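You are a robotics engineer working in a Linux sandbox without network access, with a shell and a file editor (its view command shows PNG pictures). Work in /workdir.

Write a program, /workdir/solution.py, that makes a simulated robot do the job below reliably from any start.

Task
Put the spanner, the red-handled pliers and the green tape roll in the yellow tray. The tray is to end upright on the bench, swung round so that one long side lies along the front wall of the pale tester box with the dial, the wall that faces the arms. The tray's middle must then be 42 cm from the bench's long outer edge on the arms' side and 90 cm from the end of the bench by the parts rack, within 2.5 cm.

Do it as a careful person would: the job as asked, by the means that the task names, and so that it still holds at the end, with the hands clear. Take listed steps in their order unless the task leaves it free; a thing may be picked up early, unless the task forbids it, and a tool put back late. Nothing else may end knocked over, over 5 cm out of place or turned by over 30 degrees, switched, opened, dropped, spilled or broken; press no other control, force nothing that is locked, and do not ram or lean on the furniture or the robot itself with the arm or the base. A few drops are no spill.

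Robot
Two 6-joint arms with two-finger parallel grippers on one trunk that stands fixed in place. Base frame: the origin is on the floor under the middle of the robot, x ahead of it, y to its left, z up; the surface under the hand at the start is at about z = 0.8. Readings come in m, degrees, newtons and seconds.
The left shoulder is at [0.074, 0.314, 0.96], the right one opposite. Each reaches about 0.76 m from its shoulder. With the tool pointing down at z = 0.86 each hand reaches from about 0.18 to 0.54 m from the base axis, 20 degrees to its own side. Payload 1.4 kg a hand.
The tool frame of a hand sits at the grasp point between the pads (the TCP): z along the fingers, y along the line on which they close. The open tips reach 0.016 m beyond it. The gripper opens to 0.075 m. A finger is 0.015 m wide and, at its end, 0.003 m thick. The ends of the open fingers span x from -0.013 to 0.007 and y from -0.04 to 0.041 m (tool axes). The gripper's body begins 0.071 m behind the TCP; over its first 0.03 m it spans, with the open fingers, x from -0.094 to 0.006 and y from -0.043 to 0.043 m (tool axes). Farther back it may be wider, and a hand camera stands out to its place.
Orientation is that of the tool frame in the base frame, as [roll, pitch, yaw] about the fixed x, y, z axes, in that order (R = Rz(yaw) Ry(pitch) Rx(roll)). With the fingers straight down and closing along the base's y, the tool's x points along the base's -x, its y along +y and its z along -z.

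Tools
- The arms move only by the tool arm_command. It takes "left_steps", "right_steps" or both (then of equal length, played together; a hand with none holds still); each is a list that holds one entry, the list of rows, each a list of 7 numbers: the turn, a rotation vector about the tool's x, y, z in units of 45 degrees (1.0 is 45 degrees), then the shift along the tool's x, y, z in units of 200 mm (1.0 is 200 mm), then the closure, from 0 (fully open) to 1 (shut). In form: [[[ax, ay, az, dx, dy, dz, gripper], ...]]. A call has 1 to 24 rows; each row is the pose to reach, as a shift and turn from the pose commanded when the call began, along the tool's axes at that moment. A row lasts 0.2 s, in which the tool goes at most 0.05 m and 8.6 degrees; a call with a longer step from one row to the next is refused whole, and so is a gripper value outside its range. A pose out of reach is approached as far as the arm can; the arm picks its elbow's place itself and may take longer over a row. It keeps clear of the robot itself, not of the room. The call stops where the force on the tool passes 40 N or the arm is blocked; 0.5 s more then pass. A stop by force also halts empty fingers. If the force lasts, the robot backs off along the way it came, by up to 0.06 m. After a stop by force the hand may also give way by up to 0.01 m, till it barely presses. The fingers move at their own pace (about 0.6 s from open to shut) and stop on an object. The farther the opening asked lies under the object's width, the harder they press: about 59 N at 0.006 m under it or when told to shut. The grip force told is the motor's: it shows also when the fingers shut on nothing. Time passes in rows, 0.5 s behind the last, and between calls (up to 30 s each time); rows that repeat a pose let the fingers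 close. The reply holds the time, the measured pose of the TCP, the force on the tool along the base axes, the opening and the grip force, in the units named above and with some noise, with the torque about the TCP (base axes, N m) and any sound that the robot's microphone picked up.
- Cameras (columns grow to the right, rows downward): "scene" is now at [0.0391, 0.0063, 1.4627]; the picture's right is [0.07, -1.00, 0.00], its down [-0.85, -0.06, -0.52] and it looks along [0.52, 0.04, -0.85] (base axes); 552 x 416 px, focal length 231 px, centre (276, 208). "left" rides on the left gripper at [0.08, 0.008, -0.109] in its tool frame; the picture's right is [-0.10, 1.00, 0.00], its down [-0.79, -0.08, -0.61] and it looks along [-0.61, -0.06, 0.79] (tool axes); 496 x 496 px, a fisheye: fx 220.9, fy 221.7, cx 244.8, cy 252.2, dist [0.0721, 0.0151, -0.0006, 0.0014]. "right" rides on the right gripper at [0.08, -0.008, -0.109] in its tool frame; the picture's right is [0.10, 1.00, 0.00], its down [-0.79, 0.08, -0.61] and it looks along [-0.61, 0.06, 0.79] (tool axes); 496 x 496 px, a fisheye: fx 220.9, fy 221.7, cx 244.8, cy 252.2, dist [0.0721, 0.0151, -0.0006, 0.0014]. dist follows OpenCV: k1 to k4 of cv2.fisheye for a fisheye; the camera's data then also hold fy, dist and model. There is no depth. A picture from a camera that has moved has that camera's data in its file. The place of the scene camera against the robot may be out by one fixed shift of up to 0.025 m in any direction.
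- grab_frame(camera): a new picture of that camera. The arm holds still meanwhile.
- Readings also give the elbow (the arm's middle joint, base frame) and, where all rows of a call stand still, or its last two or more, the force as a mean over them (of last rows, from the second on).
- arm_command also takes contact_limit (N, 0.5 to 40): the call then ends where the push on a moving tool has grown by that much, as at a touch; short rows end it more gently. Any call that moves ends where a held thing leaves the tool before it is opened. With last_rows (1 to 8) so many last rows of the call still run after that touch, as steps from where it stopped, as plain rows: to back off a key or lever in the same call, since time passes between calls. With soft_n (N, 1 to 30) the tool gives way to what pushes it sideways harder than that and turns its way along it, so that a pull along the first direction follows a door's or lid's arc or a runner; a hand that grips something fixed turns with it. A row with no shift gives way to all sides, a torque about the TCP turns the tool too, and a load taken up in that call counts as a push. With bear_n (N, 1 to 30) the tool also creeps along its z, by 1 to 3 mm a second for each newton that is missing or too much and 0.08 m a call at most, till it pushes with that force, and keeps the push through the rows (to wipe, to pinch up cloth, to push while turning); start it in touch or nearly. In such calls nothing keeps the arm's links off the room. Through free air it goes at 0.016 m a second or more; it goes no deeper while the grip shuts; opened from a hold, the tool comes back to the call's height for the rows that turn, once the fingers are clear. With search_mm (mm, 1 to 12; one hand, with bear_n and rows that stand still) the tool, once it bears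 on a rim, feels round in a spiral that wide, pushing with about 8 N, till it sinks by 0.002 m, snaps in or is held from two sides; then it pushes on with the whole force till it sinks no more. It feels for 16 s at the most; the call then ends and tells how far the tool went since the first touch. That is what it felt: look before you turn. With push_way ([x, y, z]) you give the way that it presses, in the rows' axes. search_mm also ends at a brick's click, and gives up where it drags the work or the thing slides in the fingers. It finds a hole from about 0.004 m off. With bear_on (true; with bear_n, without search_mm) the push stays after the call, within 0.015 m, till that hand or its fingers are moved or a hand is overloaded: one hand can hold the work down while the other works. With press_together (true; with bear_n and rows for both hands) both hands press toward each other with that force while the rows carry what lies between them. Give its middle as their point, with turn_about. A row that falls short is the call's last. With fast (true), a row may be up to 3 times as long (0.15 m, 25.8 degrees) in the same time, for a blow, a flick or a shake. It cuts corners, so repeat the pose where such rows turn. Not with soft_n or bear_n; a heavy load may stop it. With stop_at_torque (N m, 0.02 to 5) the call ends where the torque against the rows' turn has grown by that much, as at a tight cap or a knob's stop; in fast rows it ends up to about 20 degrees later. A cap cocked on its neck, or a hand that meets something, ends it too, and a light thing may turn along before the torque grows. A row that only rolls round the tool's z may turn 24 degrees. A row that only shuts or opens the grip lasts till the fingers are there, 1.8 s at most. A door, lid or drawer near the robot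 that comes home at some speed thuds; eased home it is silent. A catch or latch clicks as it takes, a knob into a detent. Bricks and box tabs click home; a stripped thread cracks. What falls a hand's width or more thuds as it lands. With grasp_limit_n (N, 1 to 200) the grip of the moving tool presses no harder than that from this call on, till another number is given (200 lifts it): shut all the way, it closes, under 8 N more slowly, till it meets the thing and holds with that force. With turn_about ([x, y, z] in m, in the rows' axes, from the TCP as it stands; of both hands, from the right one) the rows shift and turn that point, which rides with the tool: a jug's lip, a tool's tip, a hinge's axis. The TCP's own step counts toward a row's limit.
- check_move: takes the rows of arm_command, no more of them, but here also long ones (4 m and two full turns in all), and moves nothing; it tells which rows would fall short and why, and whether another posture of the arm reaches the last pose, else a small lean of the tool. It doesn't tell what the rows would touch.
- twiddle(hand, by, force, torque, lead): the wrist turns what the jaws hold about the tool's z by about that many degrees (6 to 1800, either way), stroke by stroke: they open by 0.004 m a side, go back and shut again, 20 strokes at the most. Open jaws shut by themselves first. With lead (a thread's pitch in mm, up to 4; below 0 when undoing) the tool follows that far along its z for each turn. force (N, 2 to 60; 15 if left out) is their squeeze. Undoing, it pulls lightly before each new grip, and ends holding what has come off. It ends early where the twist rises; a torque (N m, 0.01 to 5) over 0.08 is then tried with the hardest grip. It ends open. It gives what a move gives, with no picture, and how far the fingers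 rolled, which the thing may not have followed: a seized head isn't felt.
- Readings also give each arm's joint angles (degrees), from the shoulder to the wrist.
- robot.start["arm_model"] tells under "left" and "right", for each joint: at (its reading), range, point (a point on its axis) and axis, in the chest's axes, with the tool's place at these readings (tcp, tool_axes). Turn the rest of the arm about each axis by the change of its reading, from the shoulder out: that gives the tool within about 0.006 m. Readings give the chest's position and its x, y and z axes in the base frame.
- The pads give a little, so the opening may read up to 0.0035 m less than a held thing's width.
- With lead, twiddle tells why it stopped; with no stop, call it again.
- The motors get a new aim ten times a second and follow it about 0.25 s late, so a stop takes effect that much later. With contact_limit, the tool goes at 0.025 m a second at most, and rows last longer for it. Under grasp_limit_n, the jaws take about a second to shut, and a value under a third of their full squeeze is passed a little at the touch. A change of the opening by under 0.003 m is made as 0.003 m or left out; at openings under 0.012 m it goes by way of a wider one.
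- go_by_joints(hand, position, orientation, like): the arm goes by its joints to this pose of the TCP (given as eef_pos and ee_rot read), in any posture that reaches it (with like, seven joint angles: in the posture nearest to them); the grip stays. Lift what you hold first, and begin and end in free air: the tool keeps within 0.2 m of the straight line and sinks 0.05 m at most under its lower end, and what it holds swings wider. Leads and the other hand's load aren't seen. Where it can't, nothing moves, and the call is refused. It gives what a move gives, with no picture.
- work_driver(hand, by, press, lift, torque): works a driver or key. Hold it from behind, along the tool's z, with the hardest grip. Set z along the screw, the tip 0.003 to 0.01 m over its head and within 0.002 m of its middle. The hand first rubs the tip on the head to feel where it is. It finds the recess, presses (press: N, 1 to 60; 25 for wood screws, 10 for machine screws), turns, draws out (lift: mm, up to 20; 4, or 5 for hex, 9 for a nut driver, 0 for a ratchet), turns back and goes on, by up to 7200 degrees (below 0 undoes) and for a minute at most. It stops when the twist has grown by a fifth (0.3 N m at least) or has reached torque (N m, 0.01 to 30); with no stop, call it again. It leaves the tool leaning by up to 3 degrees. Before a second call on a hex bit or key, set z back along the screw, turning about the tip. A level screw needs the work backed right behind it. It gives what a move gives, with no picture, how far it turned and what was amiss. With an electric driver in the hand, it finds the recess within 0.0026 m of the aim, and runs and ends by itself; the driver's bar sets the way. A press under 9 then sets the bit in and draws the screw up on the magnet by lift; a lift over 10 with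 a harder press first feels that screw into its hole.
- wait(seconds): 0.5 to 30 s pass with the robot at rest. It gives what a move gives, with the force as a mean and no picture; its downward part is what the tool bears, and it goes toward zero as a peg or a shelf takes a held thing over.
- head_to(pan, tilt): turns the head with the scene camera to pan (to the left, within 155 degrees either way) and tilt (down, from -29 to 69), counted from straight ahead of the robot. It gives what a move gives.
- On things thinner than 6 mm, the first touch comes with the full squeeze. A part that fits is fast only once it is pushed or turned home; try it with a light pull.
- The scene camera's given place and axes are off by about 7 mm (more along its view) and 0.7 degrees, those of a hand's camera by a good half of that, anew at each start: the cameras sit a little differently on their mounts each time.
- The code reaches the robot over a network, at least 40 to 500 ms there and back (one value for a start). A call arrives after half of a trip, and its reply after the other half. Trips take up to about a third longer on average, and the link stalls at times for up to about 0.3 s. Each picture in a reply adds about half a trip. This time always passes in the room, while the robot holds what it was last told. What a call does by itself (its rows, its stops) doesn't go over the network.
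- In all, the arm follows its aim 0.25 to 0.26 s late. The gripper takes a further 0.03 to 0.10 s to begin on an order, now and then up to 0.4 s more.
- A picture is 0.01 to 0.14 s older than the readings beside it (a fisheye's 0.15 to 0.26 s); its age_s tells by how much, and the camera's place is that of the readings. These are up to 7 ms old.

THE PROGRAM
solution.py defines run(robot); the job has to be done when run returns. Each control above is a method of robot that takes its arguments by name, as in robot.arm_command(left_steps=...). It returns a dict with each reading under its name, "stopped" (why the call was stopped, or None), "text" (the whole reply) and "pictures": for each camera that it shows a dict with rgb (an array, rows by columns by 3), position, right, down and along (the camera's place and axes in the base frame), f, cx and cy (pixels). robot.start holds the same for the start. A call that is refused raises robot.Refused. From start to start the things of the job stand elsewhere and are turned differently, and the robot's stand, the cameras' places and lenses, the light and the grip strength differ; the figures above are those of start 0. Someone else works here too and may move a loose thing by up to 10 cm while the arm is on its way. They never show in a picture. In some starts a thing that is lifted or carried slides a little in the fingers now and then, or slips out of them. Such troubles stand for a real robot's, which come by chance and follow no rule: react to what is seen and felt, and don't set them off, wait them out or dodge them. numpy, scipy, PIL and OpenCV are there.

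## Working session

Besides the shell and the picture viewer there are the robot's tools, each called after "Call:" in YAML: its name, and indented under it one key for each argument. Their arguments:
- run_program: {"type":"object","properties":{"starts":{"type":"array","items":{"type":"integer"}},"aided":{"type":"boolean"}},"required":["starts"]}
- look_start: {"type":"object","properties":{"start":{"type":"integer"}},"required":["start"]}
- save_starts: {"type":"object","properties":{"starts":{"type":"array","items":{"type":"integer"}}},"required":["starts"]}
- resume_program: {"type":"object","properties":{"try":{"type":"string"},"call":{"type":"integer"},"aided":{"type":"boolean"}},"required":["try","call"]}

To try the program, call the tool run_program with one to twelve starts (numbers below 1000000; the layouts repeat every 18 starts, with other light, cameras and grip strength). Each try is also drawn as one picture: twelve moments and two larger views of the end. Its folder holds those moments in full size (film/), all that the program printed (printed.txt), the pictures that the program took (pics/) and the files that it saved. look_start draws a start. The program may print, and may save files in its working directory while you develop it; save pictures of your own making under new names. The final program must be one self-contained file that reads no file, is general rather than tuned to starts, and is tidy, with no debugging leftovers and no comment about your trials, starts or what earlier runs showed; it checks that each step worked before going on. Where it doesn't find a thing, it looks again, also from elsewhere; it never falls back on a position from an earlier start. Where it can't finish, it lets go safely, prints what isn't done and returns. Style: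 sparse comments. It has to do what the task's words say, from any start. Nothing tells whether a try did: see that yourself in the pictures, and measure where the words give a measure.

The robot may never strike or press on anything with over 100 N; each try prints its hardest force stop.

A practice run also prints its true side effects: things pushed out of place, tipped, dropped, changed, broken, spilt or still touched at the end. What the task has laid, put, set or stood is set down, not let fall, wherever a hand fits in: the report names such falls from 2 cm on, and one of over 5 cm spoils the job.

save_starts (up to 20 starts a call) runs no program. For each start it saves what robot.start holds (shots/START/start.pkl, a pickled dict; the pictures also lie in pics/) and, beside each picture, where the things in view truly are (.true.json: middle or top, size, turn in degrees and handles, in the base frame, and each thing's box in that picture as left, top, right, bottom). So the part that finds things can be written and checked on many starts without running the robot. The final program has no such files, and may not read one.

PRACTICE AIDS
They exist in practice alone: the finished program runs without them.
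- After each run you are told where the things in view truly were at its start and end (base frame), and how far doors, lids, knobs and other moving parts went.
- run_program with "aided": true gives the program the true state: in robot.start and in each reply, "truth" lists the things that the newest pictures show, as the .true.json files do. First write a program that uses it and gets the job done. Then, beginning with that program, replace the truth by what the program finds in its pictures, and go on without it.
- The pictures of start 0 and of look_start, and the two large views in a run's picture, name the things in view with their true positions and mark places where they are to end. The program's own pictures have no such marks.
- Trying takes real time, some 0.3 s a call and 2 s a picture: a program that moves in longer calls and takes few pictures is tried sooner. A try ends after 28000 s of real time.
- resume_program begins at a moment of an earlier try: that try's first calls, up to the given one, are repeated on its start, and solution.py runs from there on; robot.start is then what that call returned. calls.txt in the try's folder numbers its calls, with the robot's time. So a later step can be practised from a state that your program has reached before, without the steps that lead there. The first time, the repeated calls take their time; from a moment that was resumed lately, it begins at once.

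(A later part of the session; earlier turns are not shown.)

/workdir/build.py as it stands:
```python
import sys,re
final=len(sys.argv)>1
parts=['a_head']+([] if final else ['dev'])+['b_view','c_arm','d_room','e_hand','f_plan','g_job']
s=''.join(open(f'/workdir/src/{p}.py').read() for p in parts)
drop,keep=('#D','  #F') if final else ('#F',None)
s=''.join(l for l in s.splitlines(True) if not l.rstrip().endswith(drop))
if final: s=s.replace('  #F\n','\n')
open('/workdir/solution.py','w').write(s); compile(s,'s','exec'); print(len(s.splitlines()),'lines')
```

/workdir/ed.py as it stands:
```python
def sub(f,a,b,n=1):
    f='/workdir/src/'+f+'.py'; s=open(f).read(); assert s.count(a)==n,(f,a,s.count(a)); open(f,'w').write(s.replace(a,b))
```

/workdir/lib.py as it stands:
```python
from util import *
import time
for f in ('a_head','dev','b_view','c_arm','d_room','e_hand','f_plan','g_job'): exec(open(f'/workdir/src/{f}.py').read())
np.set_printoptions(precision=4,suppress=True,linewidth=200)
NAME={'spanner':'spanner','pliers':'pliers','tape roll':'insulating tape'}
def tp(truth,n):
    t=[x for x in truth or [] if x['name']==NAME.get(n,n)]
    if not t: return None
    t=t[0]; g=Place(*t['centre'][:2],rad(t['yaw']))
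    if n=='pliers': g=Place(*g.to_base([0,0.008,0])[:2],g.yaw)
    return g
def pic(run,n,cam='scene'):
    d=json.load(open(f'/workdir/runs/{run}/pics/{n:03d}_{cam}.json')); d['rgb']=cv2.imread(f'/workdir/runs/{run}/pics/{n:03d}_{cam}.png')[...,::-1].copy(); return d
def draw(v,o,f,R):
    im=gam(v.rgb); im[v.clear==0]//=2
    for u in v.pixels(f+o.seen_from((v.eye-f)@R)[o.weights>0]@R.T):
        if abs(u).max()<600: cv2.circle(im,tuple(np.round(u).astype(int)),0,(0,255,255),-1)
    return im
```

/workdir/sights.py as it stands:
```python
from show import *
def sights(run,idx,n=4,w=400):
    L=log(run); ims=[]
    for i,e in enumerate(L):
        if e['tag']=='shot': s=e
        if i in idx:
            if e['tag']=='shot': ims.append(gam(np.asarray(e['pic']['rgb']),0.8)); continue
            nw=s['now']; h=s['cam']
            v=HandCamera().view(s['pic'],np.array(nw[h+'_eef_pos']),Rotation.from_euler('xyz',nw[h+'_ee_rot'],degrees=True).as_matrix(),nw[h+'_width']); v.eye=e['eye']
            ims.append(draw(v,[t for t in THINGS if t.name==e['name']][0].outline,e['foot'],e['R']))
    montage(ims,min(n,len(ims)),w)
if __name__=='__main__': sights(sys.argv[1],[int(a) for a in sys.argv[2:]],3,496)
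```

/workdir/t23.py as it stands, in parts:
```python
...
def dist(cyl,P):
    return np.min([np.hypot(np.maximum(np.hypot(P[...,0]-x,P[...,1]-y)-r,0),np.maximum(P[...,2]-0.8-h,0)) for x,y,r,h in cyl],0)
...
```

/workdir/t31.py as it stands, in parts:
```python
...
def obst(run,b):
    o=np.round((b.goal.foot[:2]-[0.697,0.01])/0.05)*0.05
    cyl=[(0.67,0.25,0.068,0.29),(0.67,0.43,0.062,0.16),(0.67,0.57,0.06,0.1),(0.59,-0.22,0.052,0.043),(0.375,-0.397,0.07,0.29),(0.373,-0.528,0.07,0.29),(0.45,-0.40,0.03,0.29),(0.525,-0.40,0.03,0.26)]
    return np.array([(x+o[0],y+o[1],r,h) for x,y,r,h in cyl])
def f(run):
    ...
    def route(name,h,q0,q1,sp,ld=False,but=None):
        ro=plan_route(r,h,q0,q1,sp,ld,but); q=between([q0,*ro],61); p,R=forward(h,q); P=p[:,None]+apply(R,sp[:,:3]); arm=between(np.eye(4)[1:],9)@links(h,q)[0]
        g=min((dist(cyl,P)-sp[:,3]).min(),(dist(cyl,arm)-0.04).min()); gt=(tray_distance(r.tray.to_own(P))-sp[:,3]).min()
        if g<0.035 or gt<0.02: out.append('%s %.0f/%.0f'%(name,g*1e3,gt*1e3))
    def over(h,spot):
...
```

```bash
cd /workdir; python3 - <<'EOF'
s=open('t31.py').read()
s=s.replace("(0.67,0.25,0.068,0.29)","(0.67,0.25,0.072,0.22),(0.67,0.25,0.03,0.29)").replace("(0.375,-0.397,0.07,0.29),(0.373,-0.528,0.07,0.29),(0.45,-0.40,0.03,0.29),(0.525,-0.40,0.03,0.26)","(0.375,-0.397,0.072,0.22),(0.375,-0.397,0.03,0.29),(0.373,-0.528,0.07,0.29),(0.45,-0.40,0.005,0.29),(0.525,-0.40,0.005,0.26)")
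s=s.replace("if g<0.035 or gt<0.02: out.append('%s %.0f/%.0f'%(name,g*1e3,gt*1e3))","d=dist(cyl,P)-sp[:,3]; j=np.unravel_index(d.argmin(),d.shape); k=np.argmin([dist(cyl[[k]],P[j]) for k in range(len(cyl))])\n        if g<0.025 or gt<0.015: out.append('%s %.0f/%.0f ob%d t%d z%.2f sp%s'%(name,g*1e3,gt*1e3,k,j[0],P[j][2],sp[j[1],:3].round(2)))")
open('t31.py','w').write(s)
EOF
time OMP_NUM_THREADS=1 python3 t31.py 013 015 017 | sed 's/wall c[0-9]* ([0-9 ]*)//'
```

```text
013_start13 plie> 21/78 ob0 t60 z1.00 sp[-0.05  0.05 -0.06]; tape> 3/77 ob5 t56 z1.03 sp[-0.01 -0.05 -0.06]; tape>> 20/47 ob5 t0 z1.00 sp[-0.01 -0.04 -0.06]; 
013_start1 
013_start16 plie c19 (-4 32 -14); plie>> -6/22 ob0 t0 z0.93 sp[-0.05  0.    0.05]; 
013_start14 tape> 10/80 ob5 t57 z1.03 sp[-0.08 -0.05 -0.06]; tape>> 24/42 ob5 t0 z1.01 sp[-0.08 -0.04 -0.06]; 
013_start8 tape> 10/127 ob5 t59 z0.99 sp[-0.01 -0.05 -0.06]; tape>> 16/51 ob5 t0 z1.00 sp[-0.01 -0.04 -0.06]; 
013_start17 plie c6 (0 32 -7); plie>> 22/29 ob0 t0 z0.93 sp[-0.05  0.    0.04]; 
015_start21 tape c4 (-75 40 0); tape> 14/130 ob5 t59 z1.03 sp[-0.08 -0.05 -0.06]; tape>> 6/42 ob5 t0 z0.93 sp[-0.   -0.    0.01]; 
015_start23 tape> 14/67 ob5 t56 z1.03 sp[-0.05 -0.05 -0.06]; 
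015_start25 tape> 8/98 ob5 t56 z1.02 sp[-0.01 -0.05 -0.06]; tape>> 22/45 ob5 t0 z1.00 sp[-0.01 -0.04 -0.06]; 
015_start39 tape> 3/126 ob5 t60 z1.01 sp[-0.08  0.05 -0.06]; tape>> 3/47 ob5 t0 z1.03 sp[-0.08  0.04 -0.06]; 
015_start41 plie c41 (0 0 0); 
017_start26 tape> 14/125 ob5 t59 z0.99 sp[-0.01 -0.05 -0.06]; tape>> 21/51 ob5 t0 z1.00 sp[-0.01 -0.04 -0.06]; 
017_start28 tape> 9/123 ob5 t56 z1.02 sp[-0.01 -0.05 -0.06]; tape>> 20/39 ob5 t0 z1.00 sp[-0.01 -0.04 -0.06]; 
017_start27 
017_start30 tape> 23/55 ob5 t56 z1.03 sp[-0.08 -0.05 -0.06]; 
017_start31 plie> 21/78 ob0 t60 z0.99 sp[-0.03  0.05 -0.06]; tape> 8/70 ob5 t54 z1.03 sp[-0.   -0.04 -0.03]; 
017_start32 
017_start83 tape> -5/75 ob5 t50 z1.02 sp[-0.   -0.04  0.01]; 
real	3m18.939s
user	6m30.226s
sys	0m2.255s
```

```bash
cd /workdir; python3 - <<'EOF'
from ed import sub
sub('d_room','self.CELL * (ndimage.distance_transform_edt(~solid) - ndimage.distance_transform_edt(solid))','self.CELL * (ndimage.distance_transform_edt(~solid) - ndimage.distance_transform_edt(solid) - 0.5)')
EOF
python3 build.py
```

```text
1241 lines
```

Call:
run_program:
  starts: [94,112,130,148,45,46,48,50,52,53]

```text
start 94: the program ran to its end; ended at 367 s after 161 calls; force stops 0; side effects: none; picture: runs/018_start94/film.png
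truly, at the start (base frame, m): spanner middle [0.39, 0.426, 0.804], turned -128.0 degrees; parts tray middle [0.47, 0.07, 0.845], turned -65.0 degrees; pliers middle [0.375, 0.298, 0.808], turned 175.0 degrees; insulating tape middle [0.305, -0.155, 0.809], turned 89.0 degrees; bench end top [0.82, 0.32, 0.8], turned -90.0 degrees; long bolt middle [0.393, -0.303, 0.893], turned -95.0 degrees; long bolt middle [0.386, -0.396, 0.893], turned -95.0 degrees; tub at the bench end middle [0.54, -0.17, 0.821], turned -90.0 degrees; pump cord middle [0.488, -0.362, 1.02]; finished motor middle [0.343, -0.346, 0.875], turned -95.0 degrees; long bolt middle [0.573, 0.253, 0.898], turned -90.0 degrees; long bolt middle [0.573, 0.347, 0.898], turned -90.0 degrees; motor cover middle [0.343, -0.346, 0.996], turned -95.0 degrees; long bolt middle [0.3, -0.295, 0.893], turned -95.0 degrees; waiting motor middle [0.62, 0.3, 0.875], turned -90.0 degrees; long bolt middle [0.293, -0.388, 0.893], turned -95.0 degrees
truly, at the end (base frame, m): spanner middle [0.637, 0.042, 0.808], turned 58.0 degrees; parts tray middle [0.644, 0.06, 0.845], turned -90.0 degrees; pliers middle [0.647, 0.056, 0.817], turned 118.0 degrees; insulating tape middle [0.652, 0.03, 0.832], turned 69.0 degrees; bench end top [0.82, 0.32, 0.8], turned -90.0 degrees; motor cover middle [0.323, -0.478, 0.996], turned -82.0 degrees; long bolt middle [0.27, -0.438, 0.893], turned -82.0 degrees; long bolt middle [0.293, -0.388, 0.893], turned -95.0 degrees; motor cover middle [0.343, -0.346, 0.996], turned -95.0 degrees; long bolt middle [0.283, -0.531, 0.893], turned -82.0 degrees; long bolt middle [0.271, -0.554, 0.893], turned -93.0 degrees; long bolt middle [0.3, -0.295, 0.893], turned -95.0 degrees; motor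 cover middle [0.315, -0.603, 0.996], turned -93.0 degrees; long bolt middle [0.363, -0.425, 0.893], turned -82.0 degrees; finished motor middle [0.323, -0.478, 0.875], turned -82.0 degrees; finished motor middle [0.343, -0.346, 0.875], turned -95.0 degrees
truly, parts that move: tester switch turns from 0 (shut) to 44 (open) degrees: -0 at the start, -0 to -0 on the way, -0 at the end; test button slides from 0 (shut) to 4 (open) mm: -0 at the start, -0 to -0 on the way, -0 at the end
Setback: the hand camera does not show the spanner.

start 112: the program ran to its end; ended at 425 s after 173 calls; force stops 0; side effects: none; picture: runs/018_start112/film.png
truly, at the start (base frame, m): spanner middle [0.39, 0.426, 0.804], turned -128.0 degrees; parts tray middle [0.47, 0.07, 0.845], turned -65.0 degrees; pliers middle [0.375, 0.298, 0.808], turned 175.0 degrees; insulating tape middle [0.305, -0.155, 0.809], turned 89.0 degrees; bench end top [0.82, 0.32, 0.8], turned -90.0 degrees; long bolt middle [0.393, -0.303, 0.893], turned -95.0 degrees; pump cord middle [0.488, -0.362, 1.02]; long bolt middle [0.386, -0.396, 0.893], turned -95.0 degrees; tub at the bench end middle [0.54, -0.17, 0.821], turned -90.0 degrees; finished motor middle [0.343, -0.346, 0.875], turned -95.0 degrees; long bolt middle [0.573, 0.347, 0.898], turned -90.0 degrees; long bolt middle [0.573, 0.253, 0.898], turned -90.0 degrees; motor cover middle [0.343, -0.346, 0.996], turned -95.0 degrees; long bolt middle [0.3, -0.295, 0.893], turned -95.0 degrees; waiting motor middle [0.62, 0.3, 0.875], turned -90.0 degrees; long bolt middle [0.293, -0.388, 0.893], turned -95.0 degrees
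truly, at the end (base frame, m): spanner middle [0.634, 0.075, 0.808], turned 98.0 degrees; parts tray middle [0.646, 0.056, 0.845], turned -90.0 degrees; pliers middle [0.659, 0.044, 0.817], turned 58.0 degrees; insulating tape middle [0.651, 0.063, 0.833], turned -34.0 degrees; bench end top [0.82, 0.32, 0.8], turned -90.0 degrees; motor cover middle [0.323, -0.478, 0.996], turned -82.0 degrees; long bolt middle [0.27, -0.438, 0.893], turned -82.0 degrees; long bolt middle [0.293, -0.388, 0.893], turned -95.0 degrees; motor cover middle [0.343, -0.346, 0.996], turned -95.0 degrees; long bolt middle [0.283, -0.531, 0.893], turned -82.0 degrees; long bolt middle [0.271, -0.554, 0.893], turned -93.0 degrees; long bolt middle [0.3, -0.295, 0.893], turned -95.0 degrees; motor cover middle [0.315, -0.603, 0.996], turned -93.0 degrees; finished motor middle [0.323, -0.478, 0.875], turned -82.0 degrees; long bolt middle [0.363, -0.425, 0.893], turned -82.0 degrees; finished motor middle [0.343, -0.346, 0.875], turned -95.0 degrees
truly, parts that move: test button slides from 0 (shut) to 4 (open) mm: -0 at the start, -0 to -0 on the way, -0 at the end
Setback: the fingers did not get down beside the tape roll.

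start 130: the program ran to its end; ended at 413 s after 191 calls; force stops 0; side effects: none; picture: runs/018_start130/film.png
truly, at the start (base frame, m): spanner middle [0.39, 0.426, 0.804], turned -128.0 degrees; parts tray middle [0.47, 0.07, 0.845], turned -65.0 degrees; pliers middle [0.375, 0.298, 0.808], turned 175.0 degrees; insulating tape middle [0.305, -0.155, 0.809], turned 89.0 degrees; bench end top [0.82, 0.32, 0.8], turned -90.0 degrees; long bolt middle [0.393, -0.3, 0.893], turned -89.0 degrees; long bolt middle [0.395, -0.393, 0.893], turned -89.0 degrees; tub at the bench end middle [0.54, -0.17, 0.821], turned -90.0 degrees; pump cord middle [0.493, -0.36, 1.019]; finished motor middle [0.347, -0.348, 0.875], turned -89.0 degrees; long bolt middle [0.573, 0.253, 0.898], turned -90.0 degrees; long bolt middle [0.573, 0.347, 0.898], turned -90.0 degrees; motor cover middle [0.347, -0.348, 0.996], turned -89.0 degrees; long bolt middle [0.3, -0.302, 0.893], turned -89.0 degrees; long bolt middle [0.302, -0.396, 0.893], turned -89.0 degrees; waiting motor middle [0.62, 0.3, 0.875], turned -90.0 degrees
truly, at the end (base frame, m): spanner middle [0.628, 0.078, 0.808], turned 101.0 degrees; parts tray middle [0.644, 0.061, 0.845], turned -90.0 degrees; pliers middle [0.654, 0.049, 0.817], turned 61.0 degrees; insulating tape middle [0.683, -0.012, 0.813], turned 132.0 degrees; bench end top [0.82, 0.32, 0.8], turned -90.0 degrees; motor cover middle [0.323, -0.478, 0.996], turned -82.0 degrees; long bolt middle [0.27, -0.438, 0.893], turned -82.0 degrees; motor cover middle [0.347, -0.348, 0.996], turned -89.0 degrees; long bolt middle [0.302, -0.396, 0.893], turned -89.0 degrees; long bolt middle [0.283, -0.531, 0.893], turned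 -82.0 degrees; long bolt middle [0.271, -0.554, 0.893], turned -93.0 degrees; long bolt middle [0.3, -0.302, 0.893], turned -89.0 degrees; motor cover middle [0.315, -0.603, 0.996], turned -93.0 degrees; finished motor middle [0.323, -0.478, 0.875], turned -82.0 degrees; long bolt middle [0.363, -0.425, 0.893], turned -82.0 degrees; finished motor middle [0.347, -0.348, 0.875], turned -89.0 degrees
truly, parts that move: test button slides from 0 (shut) to 4 (open) mm: -0 at the start, -0 to -0 on the way, -0 at the end
Setback: the fingers did not get down beside the tape roll.

start 148: the program ran to its end; ended at 377 s after 171 calls; force stops 0; side effects: none; picture: runs/018_start148/film.png
truly, at the start (base frame, m): spanner middle [0.39, 0.426, 0.804], turned -128.0 degrees; parts tray middle [0.47, 0.07, 0.845], turned -65.0 degrees; pliers middle [0.375, 0.298, 0.808], turned 175.0 degrees; insulating tape middle [0.305, -0.155, 0.809], turned 89.0 degrees; bench end top [0.82, 0.32, 0.8], turned -90.0 degrees; long bolt middle [0.393, -0.303, 0.893], turned -95.0 degrees; long bolt middle [0.386, -0.396, 0.893], turned -95.0 degrees; tub at the bench end middle [0.54, -0.17, 0.821], turned -90.0 degrees; pump cord middle [0.488, -0.362, 1.02]; finished motor middle [0.343, -0.346, 0.875], turned -95.0 degrees; long bolt middle [0.573, 0.253, 0.898], turned -90.0 degrees; long bolt middle [0.573, 0.347, 0.898], turned -90.0 degrees; motor cover middle [0.343, -0.346, 0.996], turned -95.0 degrees; long bolt middle [0.3, -0.295, 0.893], turned -95.0 degrees; waiting motor middle [0.62, 0.3, 0.875], turned -90.0 degrees; long bolt middle [0.293, -0.388, 0.893], turned -95.0 degrees
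truly, at the end (base frame, m): spanner middle [0.631, 0.08, 0.808], turned 107.0 degrees; parts tray middle [0.645, 0.063, 0.845], turned -90.0 degrees; pliers middle [0.657, 0.039, 0.819], turned 58.0 degrees; insulating tape middle [0.643, 0.074, 0.831], turned -37.0 degrees; motor cover middle [0.323, -0.478, 0.996], turned -82.0 degrees; long bolt middle [0.27, -0.438, 0.893], turned -82.0 degrees; long bolt middle [0.293, -0.388, 0.893], turned -95.0 degrees; motor cover middle [0.343, -0.346, 0.996], turned -95.0 degrees; long bolt middle [0.283, -0.531, 0.893], turned -82.0 degrees; long bolt middle [0.271, -0.554, 0.893], turned -93.0 degrees; motor cover middle [0.315, -0.603, 0.996], turned -93.0 degrees; long bolt middle [0.3, -0.295, 0.893], turned -95.0 degrees; finished motor middle [0.323, -0.478, 0.875], turned -82.0 degrees; long bolt middle [0.363, -0.425, 0.893], turned -82.0 degrees; finished motor middle [0.343, -0.346, 0.875], turned -95.0 degrees; long bolt middle [0.266, -0.647, 0.893], turned -93.0 degrees
truly, parts that move: test button slides from 0 (shut) to 4 (open) mm: -0 at the start, -0 to -0 on the way, -0 at the end
Setback: the fingers did not get down beside the tape roll.

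start 45: the program ran to its end; ended at 321 s after 160 calls; force stops 0; side effects: none; picture: runs/018_start45/film.png
truly, at the start (base frame, m): spanner middle [0.348, 0.372, 0.804], turned 17.0 degrees; parts tray middle [0.47, -0.03, 0.845], turned -65.0 degrees; pliers middle [0.383, 0.214, 0.808], turned -176.0 degrees; insulating tape middle [0.29, -0.288, 0.809], turned 82.0 degrees; bench end top [0.82, 0.22, 0.8], turned -90.0 degrees; long bolt middle [0.368, -0.397, 0.893], turned -86.0 degrees; long bolt middle [0.275, -0.404, 0.893], turned -86.0 degrees; finished motor middle [0.325, -0.447, 0.875], turned -86.0 degrees; tub at the bench end middle [0.54, -0.27, 0.821], turned -90.0 degrees; motor cover middle [0.325, -0.447, 0.996], turned -86.0 degrees; long bolt middle [0.573, 0.247, 0.898], turned -90.0 degrees; pump cord middle [0.475, -0.452, 1.021]; long bolt middle [0.573, 0.153, 0.898], turned -90.0 degrees; open motor middle [0.62, 0.38, 0.875], turned -90.0 degrees; waiting motor middle [0.62, 0.2, 0.875], turned -90.0 degrees; motor cover middle [0.62, 0.2, 0.996], turned -90.0 degrees
truly, at the end (base frame, m): spanner middle [0.658, -0.014, 0.808], turned -46.0 degrees; parts tray middle [0.644, -0.038, 0.845], turned -90.0 degrees; pliers middle [0.643, -0.049, 0.813], turned 109.0 degrees; insulating tape middle [0.643, -0.039, 0.829], turned -10.0 degrees; motor cover middle [0.325, -0.447, 0.996], turned -86.0 degrees; long bolt middle [0.275, -0.404, 0.893], turned -86.0 degrees; long bolt middle [0.282, -0.497, 0.893], turned -86.0 degrees; long bolt middle [0.27, -0.538, 0.893], turned -82.0 degrees; motor cover middle [0.323, -0.578, 0.996], turned -82.0 degrees; finished motor middle [0.325, -0.447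, 0.875], turned -86.0 degrees; long bolt middle [0.368, -0.397, 0.893], turned -86.0 degrees; long bolt middle [0.283, -0.631, 0.893], turned -82.0 degrees; finished motor middle [0.323, -0.578, 0.875], turned -82.0 degrees; pump cord middle [0.475, -0.452, 1.021]; long bolt middle [0.271, -0.654, 0.893], turned -93.0 degrees; motor cover middle [0.315, -0.703, 0.996], turned -93.0 degrees
truly, parts that move: tester switch turns from 0 (shut) to 44 (open) degrees: -0 at the start, -0 to -0 on the way, -0 at the end; test button slides from 0 (shut) to 4 (open) mm: -0 at the start, -0 to -0 on the way, -0 at the end

start 46: the program ran to its end; ended at 436 s after 181 calls; force stops 0; side effects: none; picture: runs/018_start46/film.png
truly, at the start (base frame, m): spanner middle [0.425, 0.447, 0.804], turned -52.0 degrees; parts tray middle [0.52, 0.07, 0.845], turned -65.0 degrees; pliers middle [0.425, 0.321, 0.808], turned -8.0 degrees; insulating tape middle [0.375, -0.197, 0.809], turned -25.0 degrees; long bolt middle [0.418, -0.297, 0.893], turned -86.0 degrees; long bolt middle [0.325, -0.304, 0.893], turned -86.0 degrees; finished motor middle [0.375, -0.347, 0.875], turned -86.0 degrees; motor cover middle [0.375, -0.347, 0.996], turned -86.0 degrees; long bolt middle [0.332, -0.397, 0.893], turned -86.0 degrees; tub at the bench end middle [0.59, -0.17, 0.821], turned -90.0 degrees; long bolt middle [0.32, -0.438, 0.893], turned -82.0 degrees; pump cord middle [0.525, -0.352, 1.021]; finished motor middle [0.373, -0.478, 0.875], turned -82.0 degrees; pump cord middle [0.554, -0.517, 0.987]; screw tub middle [0.611, -0.508, 0.817], turned -90.0 degrees; waiting motor's plug middle [0.782, -0.14, 0.812], turned -91.0 degrees
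truly, at the end (base frame, m): spanner middle [0.693, 0.075, 0.808], turned 60.0 degrees; parts tray middle [0.693, 0.067, 0.845], turned -90.0 degrees; pliers middle [0.429, 0.268, 0.808], turned 15.0 degrees; insulating tape middle [0.71, 0.006, 0.813], turned -37.0 degrees; bench end top [0.87, 0.32, 0.8], turned -90.0 degrees; long bolt middle [0.32, -0.438, 0.893], turned -82.0 degrees; motor cover middle [0.373, -0.478, 0.996], turned -82.0 degrees; motor cover middle [0.375, -0.347, 0.996], turned -86.0 degrees; long bolt middle [0.332, -0.397, 0.893], turned -86.0 degrees; long bolt middle [0.325, -0.304, 0.893], turned -86.0 degrees; long bolt middle [0.333, -0.531, 0.893], turned -82.0 degrees; long bolt middle [0.321, -0.554, 0.893], turned -93.0 degrees; motor cover middle [0.365, -0.603, 0.996], turned -93.0 degrees; finished motor middle [0.373, -0.478, 0.875], turned -82.0 degrees; finished motor middle [0.375, -0.347, 0.875], turned -86.0 degrees; long bolt middle [0.413, -0.425, 0.893], turned -82.0 degrees
truly, parts that move: tester switch turns from 0 (shut) to 44 (open) degrees: -0 at the start, -0 to -0 on the way, -0 at the end
Setback: the hand camera does not show the pliers.
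Setback: the hand camera does not show the pliers.
Setback: no sight of the pliers.
Setback: the hand camera does not show the pliers.
Setback: no sight of the pliers.
Not done: putting the pliers in the tray.

start 48: the program ran to its end; ended at 329 s after 157 calls; force stops 0; side effects: none; picture: runs/018_start48/film.png
truly, at the start (base frame, m): spanner middle [0.335, 0.332, 0.804], turned 2.0 degrees; parts tray middle [0.47, -0.03, 0.845], turned -65.0 degrees; pliers middle [0.421, 0.244, 0.808], turned -5.0 degrees; insulating tape middle [0.408, -0.266, 0.809], turned 177.0 degrees; bench end top [0.82, 0.22, 0.8], turned -90.0 degrees; long bolt middle [0.368, -0.397, 0.893], turned -86.0 degrees; long bolt middle [0.275, -0.404, 0.893], turned -86.0 degrees; finished motor middle [0.325, -0.447, 0.875], turned -86.0 degrees; tub at the bench end middle [0.54, -0.27, 0.821], turned -90.0 degrees; motor cover middle [0.325, -0.447, 0.996], turned -86.0 degrees; long bolt middle [0.573, 0.247, 0.898], turned -90.0 degrees; pump cord middle [0.475, -0.452, 1.021]; long bolt middle [0.282, -0.497, 0.893], turned -86.0 degrees; long bolt middle [0.573, 0.153, 0.898], turned -90.0 degrees; open motor middle [0.62, 0.38, 0.875], turned -90.0 degrees; waiting motor middle [0.62, 0.2, 0.875], turned -90.0 degrees
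truly, at the end (base frame, m): spanner middle [0.649, -0.019, 0.808], turned 52.0 degrees; parts tray middle [0.643, -0.044, 0.845], turned -90.0 degrees; pliers middle [0.644, -0.05, 0.816], turned -59.0 degrees; insulating tape middle [0.656, -0.057, 0.832], turned 176.0 degrees; motor cover middle [0.325, -0.447, 0.996], turned -86.0 degrees; long bolt middle [0.275, -0.404, 0.893], turned -86.0 degrees; long bolt middle [0.282, -0.497, 0.893], turned -86.0 degrees; long bolt middle [0.27, -0.538, 0.893], turned -82.0 degrees; motor cover middle [0.323, -0.578, 0.996], turned -82.0 degrees; finished motor middle [0.325, -0.447, 0.875], turned -86.0 degrees; long bolt middle [0.368, -0.397, 0.893], turned -86.0 degrees; long bolt middle [0.283, -0.631, 0.893], turned -82.0 degrees; finished motor middle [0.323, -0.578, 0.875], turned -82.0 degrees; long bolt middle [0.271, -0.654, 0.893], turned -93.0 degrees; pump cord middle [0.475, -0.452, 1.021]; motor cover middle [0.315, -0.703, 0.996], turned -93.0 degrees
truly, parts that move: test button slides from 0 (shut) to 4 (open) mm: -0 at the start, -0 to -0 on the way, -0 at the end

start 50: the program ran to its end; ended at 421 s after 169 calls; force stops 0; side effects: none; picture: runs/018_start50/film.png
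truly, at the start (base frame, m): spanner middle [0.358, 0.392, 0.804], turned -89.0 degrees; parts tray middle [0.47, -0.03, 0.845], turned -65.0 degrees; pliers middle [0.39, 0.217, 0.808], turned 174.0 degrees; insulating tape middle [0.422, -0.291, 0.809], turned -38.0 degrees; bench end top [0.82, 0.22, 0.8], turned -90.0 degrees; long bolt middle [0.368, -0.397, 0.893], turned -86.0 degrees; long bolt middle [0.275, -0.404, 0.893], turned -86.0 degrees; tub at the bench end middle [0.54, -0.27, 0.821], turned -90.0 degrees; finished motor middle [0.325, -0.447, 0.875], turned -86.0 degrees; long bolt middle [0.573, 0.247, 0.898], turned -90.0 degrees; motor cover middle [0.325, -0.447, 0.996], turned -86.0 degrees; pump cord middle [0.475, -0.452, 1.021]; long bolt middle [0.282, -0.497, 0.893], turned -86.0 degrees; long bolt middle [0.573, 0.153, 0.898], turned -90.0 degrees; open motor middle [0.62, 0.38, 0.875], turned -90.0 degrees; waiting motor middle [0.62, 0.2, 0.875], turned -90.0 degrees
truly, at the end (base frame, m): spanner middle [0.64, -0.017, 0.808], turned -131.0 degrees; parts tray middle [0.645, -0.04, 0.845], turned -90.0 degrees; pliers middle [0.651, -0.037, 0.814], turned 121.0 degrees; insulating tape middle [0.638, -0.101, 0.826], turned -117.0 degrees; motor cover middle [0.325, -0.447, 0.996], turned -86.0 degrees; long bolt middle [0.275, -0.404, 0.893], turned -86.0 degrees; long bolt middle [0.282, -0.497, 0.893], turned -86.0 degrees; motor cover middle [0.323, -0.578, 0.996], turned -82.0 degrees; long bolt middle [0.27, -0.538, 0.893], turned -82.0 degrees; long bolt middle [0.368, -0.397, 0.893], turned -86.0 degrees; finished motor middle [0.325, -0.447, 0.875], turned -86.0 degrees; pump cord middle [0.475, -0.452, 1.021];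 long bolt middle [0.283, -0.631, 0.893], turned -82.0 degrees; finished motor middle [0.323, -0.578, 0.875], turned -82.0 degrees; long bolt middle [0.271, -0.654, 0.893], turned -93.0 degrees; motor cover middle [0.315, -0.703, 0.996], turned -93.0 degrees
truly, parts that move: tester switch turns from 0 (shut) to 44 (open) degrees: -0 at the start, -0 to -0 on the way, -0 at the end; test button slides from 0 (shut) to 4 (open) mm: -0 at the start, -0 to -0 on the way, -0 at the end
Setback: a move was stopped: stopped in row 8 (left hand): the held thing left the tool; the commanded pose is now the measured one.

start 52: the simulator could not run this start; take another

start 53: the program ran to its end; ended at 317 s after 144 calls; force stops 0; side effects: none; picture: runs/018_start53/film.png
truly, at the start (base frame, m): spanner middle [0.358, 0.375, 0.804], turned -139.0 degrees; parts tray middle [0.47, -0.03, 0.845], turned -65.0 degrees; pliers middle [0.431, 0.191, 0.808], turned -179.0 degrees; insulating tape middle [0.431, -0.288, 0.809], turned 169.0 degrees; bench end top [0.82, 0.22, 0.8], turned -90.0 degrees; long bolt middle [0.368, -0.397, 0.893], turned -86.0 degrees; tub at the bench end middle [0.54, -0.27, 0.821], turned -90.0 degrees; long bolt middle [0.275, -0.404, 0.893], turned -86.0 degrees; finished motor middle [0.325, -0.447, 0.875], turned -86.0 degrees; long bolt middle [0.573, 0.247, 0.898], turned -90.0 degrees; motor cover middle [0.325, -0.447, 0.996], turned -86.0 degrees; pump cord middle [0.475, -0.452, 1.021]; long bolt middle [0.573, 0.153, 0.898], turned -90.0 degrees; open motor middle [0.62, 0.38, 0.875], turned -90.0 degrees; waiting motor middle [0.62, 0.2, 0.875], turned -90.0 degrees; motor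 cover middle [0.62, 0.2, 0.996], turned -90.0 degrees
truly, at the end (base frame, m): spanner middle [0.646, -0.021, 0.808], turned -127.0 degrees; parts tray middle [0.646, -0.043, 0.845], turned -90.0 degrees; pliers middle [0.653, -0.064, 0.813], turned 120.0 degrees; insulating tape middle [0.642, -0.073, 0.83], turned 87.0 degrees; motor cover middle [0.325, -0.447, 0.996], turned -86.0 degrees; long bolt middle [0.275, -0.404, 0.893], turned -86.0 degrees; long bolt middle [0.282, -0.497, 0.893], turned -86.0 degrees; long bolt middle [0.27, -0.538, 0.893], turned -82.0 degrees; motor cover middle [0.323, -0.578, 0.996], turned -82.0 degrees; finished motor middle [0.325, -0.447, 0.875], turned -86.0 degrees; long bolt middle [0.368, -0.397, 0.893], turned -86.0 degrees; long bolt middle [0.283, -0.631, 0.893], turned -82.0 degrees; finished motor middle [0.323, -0.578, 0.875], turned -82.0 degrees; long bolt middle [0.271, -0.654, 0.893], turned -93.0 degrees; pump cord middle [0.475, -0.452, 1.021]; motor cover middle [0.315, -0.703, 0.996], turned -93.0 degrees
truly, parts that move: tester switch turns from 0 (shut) to 44 (open) degrees: -0 at the start, -0 to -0 on the way, -0 at the end; test button slides from 0 (shut) to 4 (open) mm: -0 at the start, -0 to -0 on the way, -0 at the end
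```

```bash
cd /workdir; python3 show.py 018_start46 60 260 q | cut -c1-150 | grep -v "slide\|shift" | head -70; echo; python3 show.py 018_start112 0 400 | cut -c1-150 | grep -v "shot\|^[0-9]* tray" | awk '/GRASP right/{f=1} f' | head -42
```

```text
62 contents seen=1.0 area=[28.720 0.000 0.000]
67 scene tape roll [0.378 -0.200] 0 s0.95
68 scene pliers [0.420 0.326] -8 s0.86
69 GRASP left [0.415 0.327 0.817] (-8 16 0) c0.7
74 sight#12 pliers [0.429 0.326 0.800] -11 s0.95 q0.97 e0.03
78 sight#13 pliers [0.433 0.327 0.808] -28 s0.44 q0.30 e0.03
79 sight#13 pliers [0.360 0.317 0.800] 157 s0.48 q0.50 e0.14
80 trouble text=the hand camera does not show the pliers
85 scene tape roll [0.378 -0.200] 0 s0.95
86 scene pliers [0.358 0.250] -156 s0.45
91 contents seen=1.0 area=[28.760 0.000 0.000]
92 GRASP left [0.355 0.249 0.817] (24 8 0) c0.6
97 sight#16 pliers [0.358 0.249 0.804] -158 s0.47 q0.51 e0.03
98 sight#16 pliers [0.358 0.249 0.804] -158 s0.47 q0.51 e0.14
99 trouble text=the hand camera does not show the pliers
104 scene tape roll [0.378 -0.200] 0 s0.95
105 scene pliers [0.356 0.250] -156 s0.45
106 GRASP left [0.376 -0.193 0.816] (-75 32 0) c2.0
112 sight#18 tape roll [0.376 -0.199 0.808] -3 s0.98 q1.00 e0.03
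117 sight#19 tape roll [0.377 -0.200 0.807] 0 s0.98 q1.00 e0.03
122 sight#20 tape roll [0.377 -0.201 0.805] 4 s0.81 q0.68 e0.03
123 sight#20 tape roll [0.377 -0.201 0.805] -3 s0.82 q0.68 e0.12
127 RELEASE left [0.554 0.023 0.820] (-60 33 0) c0.2
144 contents seen=1.0 area=[28.640 0.000 17.600]
149 scene pliers [0.358 0.250] -156 s0.45
154 contents seen=1.0 area=[29.000 0.000 16.520]
157 sight#26 pliers [0.428 0.269 0.795] 11 s0.47 q0.50 e0.03
158 sight#26 pliers [0.428 0.269 0.795] 11 s0.47 q0.50 e0.26
161 sight#27 pliers [0.478 0.517 0.804] 11 s0.01 q0.00 e0.03
162 sight#27 pliers [0.418 0.295 0.803] -12 s0.46 q0.50 e0.26
167 sight#28 pliers [0.440 -0.176 0.800] 6 s0.00 q0.00 e0.03
168 sight#28 pliers [0.451 -0.374 0.796] 108 s0.03 q0.00 e0.26
169 trouble text=no sight of the pliers
174 scene pliers [0.358 0.250] -156 s0.45
179 contents seen=1.0 area=[29.320 0.000 17.040]
180 GRASP left [0.358 0.250 0.818] (24 -10 0) c5.9
185 sight#31 pliers [0.357 0.247 0.801] -158 s0.47 q0.51 e0.03
186 sight#31 pliers [0.427 0.268 0.796] 11 s0.47 q0.50 e0.14
187 trouble text=the hand camera does not show the pliers
192 scene pliers [0.358 0.250] -156 s0.45
197 contents seen=1.0 area=[29.000 0.000 16.880]
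200 sight#34 pliers [0.427 0.269 0.796] 11 s0.47 q0.50 e0.03
201 sight#34 pliers [0.428 0.268 0.793] 11 s0.47 q0.50 e0.26
204 sight#35 pliers [0.456 0.514 0.792] 4 s0.01 q0.00 e0.03
205 sight#35 pliers [0.418 0.294 0.803] -12 s0.47 q0.50 e0.26
210 sight#36 pliers [0.449 -0.155 0.808] -6 s0.00 q0.00 e0.03
211 sight#36 pliers [0.498 -0.400 0.796] 113 s0.04 q0.00 e0.26
212 trouble text=no sight of the pliers
217 scene pliers [0.358 0.250] -156 s0.45
219 WALLGRIP right [0.550 -0.066 0.866] (26 50 9) c0.0

141 GRASP right [0.304 -0.156 0.818] (30 -10 0) c0.4
142 shift now_cost=0.1 best_cost=0.0 then=0.0 best=[0.467 0.052 -1.053 0.800]
143 277s l n3 [0.434 0.085 1.001] (-29 12 0) w0.0749 F[-3, 2, -1]   
144 283s l n24 [0.188 0.405 1.080] (39 23 1) w0.0749 F[2, 0, 3]   
145 286s l n7 [0.120 0.452 1.082] (70 23 1) w0.0749 F[2, 1, 4]   
146 291s r n24 [0.288 -0.166 0.969] (30 -4 0) w0.0749 F[-3, 0, 0]   
147 293s r n2 [0.303 -0.157 0.930] (30 -10 0) w0.0749 F[-6, -2, -1]   
149 sight#25 tape roll [0.297 -0.153 0.803] -13 s0.98 q1.00 e0.03
150 299s r n14 [0.302 -0.152 0.888] (30 -9 0) w0.0749 F[0, -1, 2] B  
151 301s r n8 [0.297 -0.152 0.865] (30 -10 0) w0.0749 F[3, -1, 2] B  
152 303s r n3 [0.296 -0.153 0.854] (30 -10 0) w0.0749 F[-1, 0, 1]   
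154 sight#26 tape roll [0.300 -0.154 0.800] -1 s0.98 q1.00 e0.03
155 308s r n11 [0.299 -0.153 0.820] (30 -10 0) w0.0749 F[0, 1, 2] B  
156 310s r n4 [0.299 -0.153 0.819] (30 -10 0) w0.0749 F[0, 1, 4] B  
158 sight#27 tape roll [0.303 -0.156 0.800] -15 s0.92 q0.92 e0.03
159 314s r n3 [0.299 -0.152 0.819] (30 -10 1) w0.0614 F[0, 1, 4]   
160 317s r n9 [0.295 -0.155 0.926] (30 -11 0) w0.0614 F[-3, -2, -3]   
161 318s r n2 [0.300 -0.151 0.944] (30 -11 1) w0.0614 F[-5, -2, -3]   
162 RELEASE right [0.472 0.069 0.822] (-66 -12 7) c3.3
163 324s r n22 [0.473 0.068 0.956] (-65 -13 14) w0.0614 F[-11, -7, -4]   
164 325s r n2 [0.472 0.069 0.941] (-66 -14 13) w0.0614 F[4, 3, 1]   
167 329s r n14 [0.471 0.069 0.900] (-66 -13 9) w0.0614 F[-6, -4, -1] B  
168 333s r n14 [0.471 0.070 0.859] (-66 -13 8) w0.0614 F[1, 0, 0] B  
169 336s r n12 [0.471 0.070 0.848] (-66 -13 7) w0.0611 F[-5, -4, 2] B  
170 339s r n8 [0.471 0.070 0.847] (-66 -13 7) w0.0611 F[3, 2, 7] B  
173 341s r n3 [0.473 0.070 0.833] (-66 -12 7) w0.0749 F[-1, 0, 2]   
174 344s r n8 [0.473 0.069 0.924] (-66 -13 12) w0.0749 F[9, 5, 1]   
175 345s r n2 [0.474 0.070 0.941] (-66 -13 14) w0.0749 F[9, 5, 3]   
176 350s r n22 [0.440 0.042 1.002] (41 28 1) w0.0749 F[-5, -4, -3]   
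179 contents seen=0.86 area=[15.920 20.560 23.920]
180 358s r n24 [0.181 -0.336 1.070] (-16 29 0) w0.0749 F[2, 1, 4]   
181 361s r n10 [0.164 -0.422 1.075] (-49 23 1) w0.0749 F[-2, 0, -4]   
184 364s r n3 [0.166 -0.423 1.075] (-49 23 0) w0.0602 F[-1, 0, -2]   
185 WALLGRIP right [0.501 -0.065 0.866] (25 35 9) c0.0
186 370s r n24 [0.388 -0.133 1.034] (24 30 5) w0.0602 F[1, 1, 1]   
187 372s r n7 [0.501 -0.071 0.949] (25 35 8) w0.0602 F[-6, -3, -3]   
188 374s r n2 [0.505 -0.065 0.936] (25 36 10) w0.0602 F[-4, -2, 1]   
191 378s r n14 [0.501 -0.065 0.894] (25 35 10) w0.0602 F[0, 0, 2] B  
192 380s r n6 [0.500 -0.065 0.876] (25 35 10) w0.0602 F[1, 0, 2] B  
193 382s r n3 [0.501 -0.064 0.865] (25 35 10) w0.0602 F[0, 0, 2]   
194 384s r n3 [0.500 -0.063 0.864] (25 35 10) w0.0026 F[0, 0, 1]   
197 386s r n5 [0.498 -0.074 0.864] (25 36 11) w0.0026 F[-2, 1, 0]   
```

```bash
cd /workdir; for r in 112 130 148; do python3 show.py 018_start$r 0 400 | cut -c1-130 | grep -v "shot\|^[0-9]* tray" | grep -B11 "trouble" | grep -v "shift\|n24\|n3 .*0.4[0-9][0-9] 1"; echo; done;  python3 show.py 018_start94 20 45 q;  python3 show.py 018_start50 0 400 | cut -c1-130 | grep -v "shot\|^[0-9]* tray" | grep -B5 -A7 "trouble"; python3 sights.py 018_start46 74 79 97 157 162 84
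```

```text
118 231s l n17 [0.301 -0.155 0.930] (-61 20 -1) w0.0749 F[-7, 12, -3]   
120 sight#21 tape roll [0.295 -0.174 0.811] -5 s0.97 q0.98 e0.03
121 238s l n14 [0.295 -0.169 0.890] (-59 18 0) w0.0749 F[-4, 9, -1] B  
122 240s l n7 [0.292 -0.169 0.868] (-60 16 0) w0.0749 F[-4, 10, -1] B  
123 241s l n3 [0.291 -0.169 0.851] (-60 15 0) w0.0749 F[3, -6, 0]   
125 sight#22 tape roll [0.292 -0.171 0.810] -1 s0.96 q0.96 e0.03
126 246s l n8 [0.291 -0.168 0.827] (-60 15 0) w0.0749 F[3, -8, 0] B  
127 248s l n4 [0.290 -0.168 0.827] (-60 16 0) w0.0749 F[5, -11, 3] B  
128 trouble text=the fingers did not get down beside the tape roll

136 236s l n3 [0.303 -0.265 0.870] (-75 43 0) w0.0746 F[2, -7, 4]   
138 sight#24 tape roll [0.305 -0.261 0.815] 3 s0.53 q1.00 e0.03
139 239s l n4 [0.300 -0.242 0.850] (-75 37 0) w0.0746 F[-4, 8, 0]   
141 sight#25 tape roll [0.307 -0.260 0.816] -10 s0.48 q1.00 e0.03
142 243s l n4 [0.304 -0.248 0.858] (-75 39 0) w0.0746 F[-2, 5, -1]   
144 sight#26 tape roll [0.307 -0.261 0.817] -10 s0.48 q1.00 e0.03
145 246s l n3 [0.306 -0.254 0.866] (-75 40 0) w0.0746 F[-3, 8, -1]   
147 sight#27 tape roll [0.306 -0.261 0.817] -13 s0.48 q0.99 e0.03
148 251s l n11 [0.306 -0.257 0.844] (-75 41 0) w0.0746 F[0, -1, 2] B  
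149 252s l n4 [0.303 -0.255 0.833] (-75 40 0) w0.0746 F[-3, 6, 2] B  
150 254s l n4 [0.304 -0.254 0.833] (-75 40 0) w0.0745 F[1, -1, 5] B  
151 trouble text=the fingers did not get down beside the tape roll

114 203s l n17 [0.300 -0.158 0.933] (-61 21 -1) w0.0750 F[-5, 10, -4]   
116 sight#19 tape roll [0.295 -0.174 0.810] -9 s0.97 q1.00 e0.03
117 208s l n14 [0.296 -0.169 0.892] (-60 18 0) w0.0750 F[2, -3, 2] B  
118 211s l n8 [0.292 -0.169 0.866] (-60 15 0) w0.0750 F[-6, 12, -3] B  
119 212s l n3 [0.292 -0.171 0.860] (-60 16 0) w0.0750 F[2, -4, 1]   
121 sight#20 tape roll [0.293 -0.171 0.809] -4 s0.97 q1.00 e0.03
122 216s l n11 [0.290 -0.167 0.827] (-60 16 0) w0.0750 F[4, -7, 3] B  
123 218s l n4 [0.290 -0.167 0.827] (-60 16 0) w0.0750 F[4, -10, 4] B  
124 trouble text=the fingers did not get down beside the tape roll

22 scene tape roll [0.306 -0.158] 0 s0.92
23 scene pliers [0.380 0.284] 176 s0.82
24 scene spanner [0.396 0.426] -128 s0.70
25 GRASP left [0.394 0.423 0.816] (52 0 0) c0.2
26 shift now_cost=0.1 best_cost=0.1 then=0.0 best=[0.469 0.054 -1.051 0.800]
30 sight#5 spanner [0.398 0.436 0.803] -125 s0.83 q0.95 e0.03
35 sight#6 spanner [0.391 0.461 0.808] -137 s0.21 q0.00 e0.03
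36 sight#6 spanner [0.321 0.403 0.798] 94 s0.44 q0.33 e0.14
37 trouble text=the hand camera does not show the spanner
43 scene tape roll [0.306 -0.158] 0 s0.92
44 scene pliers [0.380 0.284] 176 s0.82
37 80s l n4 [0.358 0.393 0.816] (91 8 0) w0.0450 F[-2, -3, 5] B  
38 81s l n4 [0.358 0.393 0.816] (91 8 0) w0.0450 F[-1, 0, 5] B  
40 sight#7 spanner [0.358 0.404 0.802] -89 s0.70 q0.80 e0.03
41 86s l n3 [0.357 0.393 0.816] (91 8 0) w0.0124 F[-2, -1, 6]   
42 89s l n9 [0.355 0.392 0.904] (91 8 1) w0.0000 F[0, 0, 0]  stopped in row 8 (left hand): the held thing left the tool;  stopped 
43 trouble text=a move was stopped: stopped in row 8 (left hand): the held thing left the tool; the commanded pose is now the meas
44 90s l n3 [0.355 0.392 0.904] (91 8 1) w0.0300 F[0, 0, 0]   
45 92s l n4 [0.354 0.392 0.935] (91 7 2) w0.0300 F[2, 0, -2]   
46 96s l n12 [0.115 0.452 1.079] (70 24 -1) w0.0300 F[1, 0, 1]   
49 scene tape roll [0.420 -0.290] 0 s0.91
50 scene pliers [0.394 0.206] 176 s0.85
51 scene spanner [0.350 0.392] -84 s0.73
52 113s l n24 [0.252 0.142 1.096] (-39 23 0) w0.0300 F[-3, 1, -5]   Traceback (most recent call last):
  File "/workdir/sights.py", line 12, in <module>
    if __name__=='__main__': sights(sys.argv[1],[int(a) for a in sys.argv[2:]],3,496)
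                             ~~~~~~^^^^^^^^^^^^^^^^^^^^^^^^^^^^^^^^^^^^^^^^^^^^^^^^^^
  File "/workdir/sights.py", line 9, in sights
    v=HandCamera().view(s['pic'],np.array(nw[h+'_eef_pos']),Rotation.from_euler('xyz',nw[h+'_ee_rot'],degrees=True).as_matrix(),nw[h+'_width']); v.eye=e['eye']
                                          ~~^^^^^^^^^^^^^^
KeyError: 'scene_eef_pos'
```

View /workdir/v/a.png

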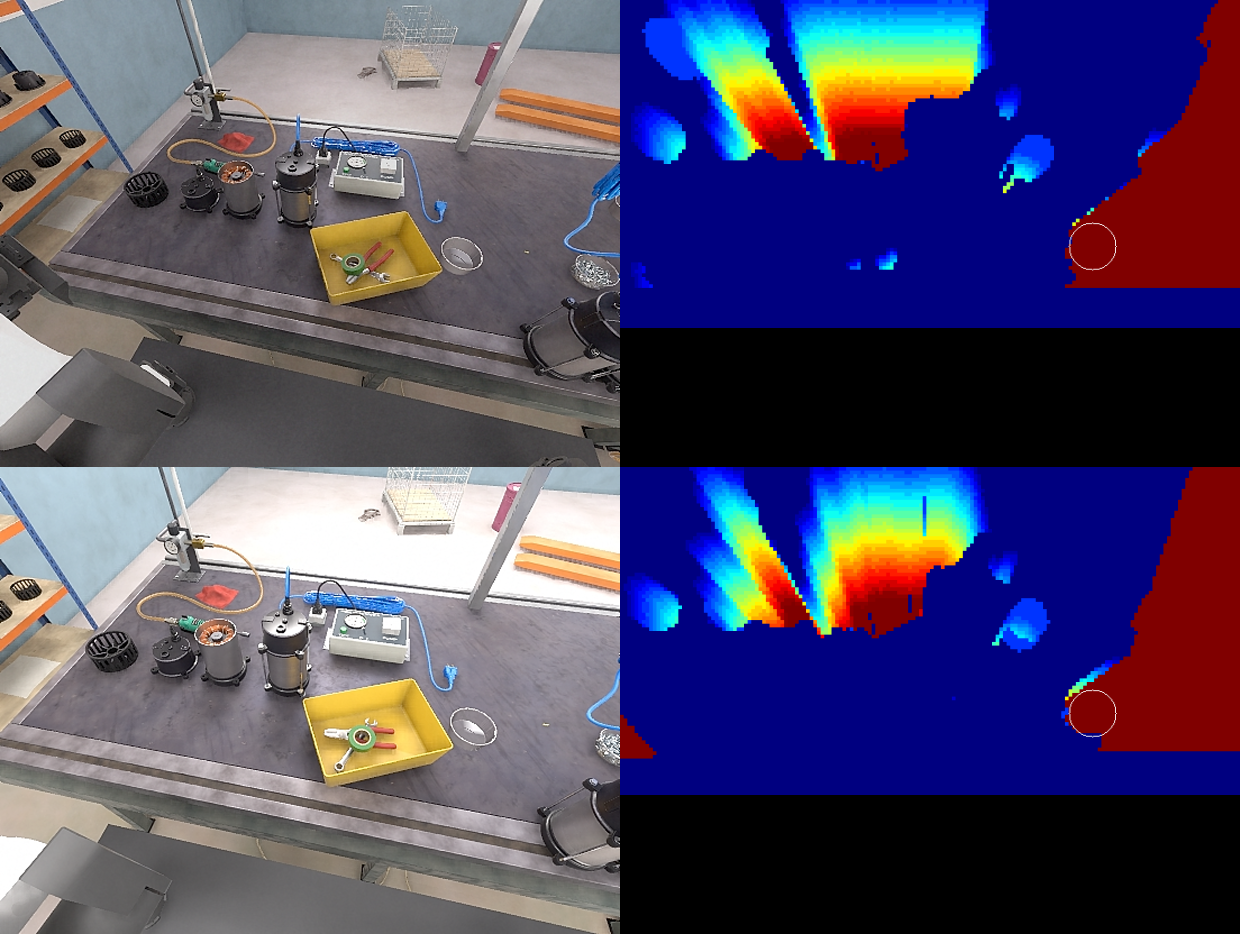

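```bash
cd /workdir; python3 sights.py 018_start46 74 79 97 157 162 186
```

```text
(no output)
```

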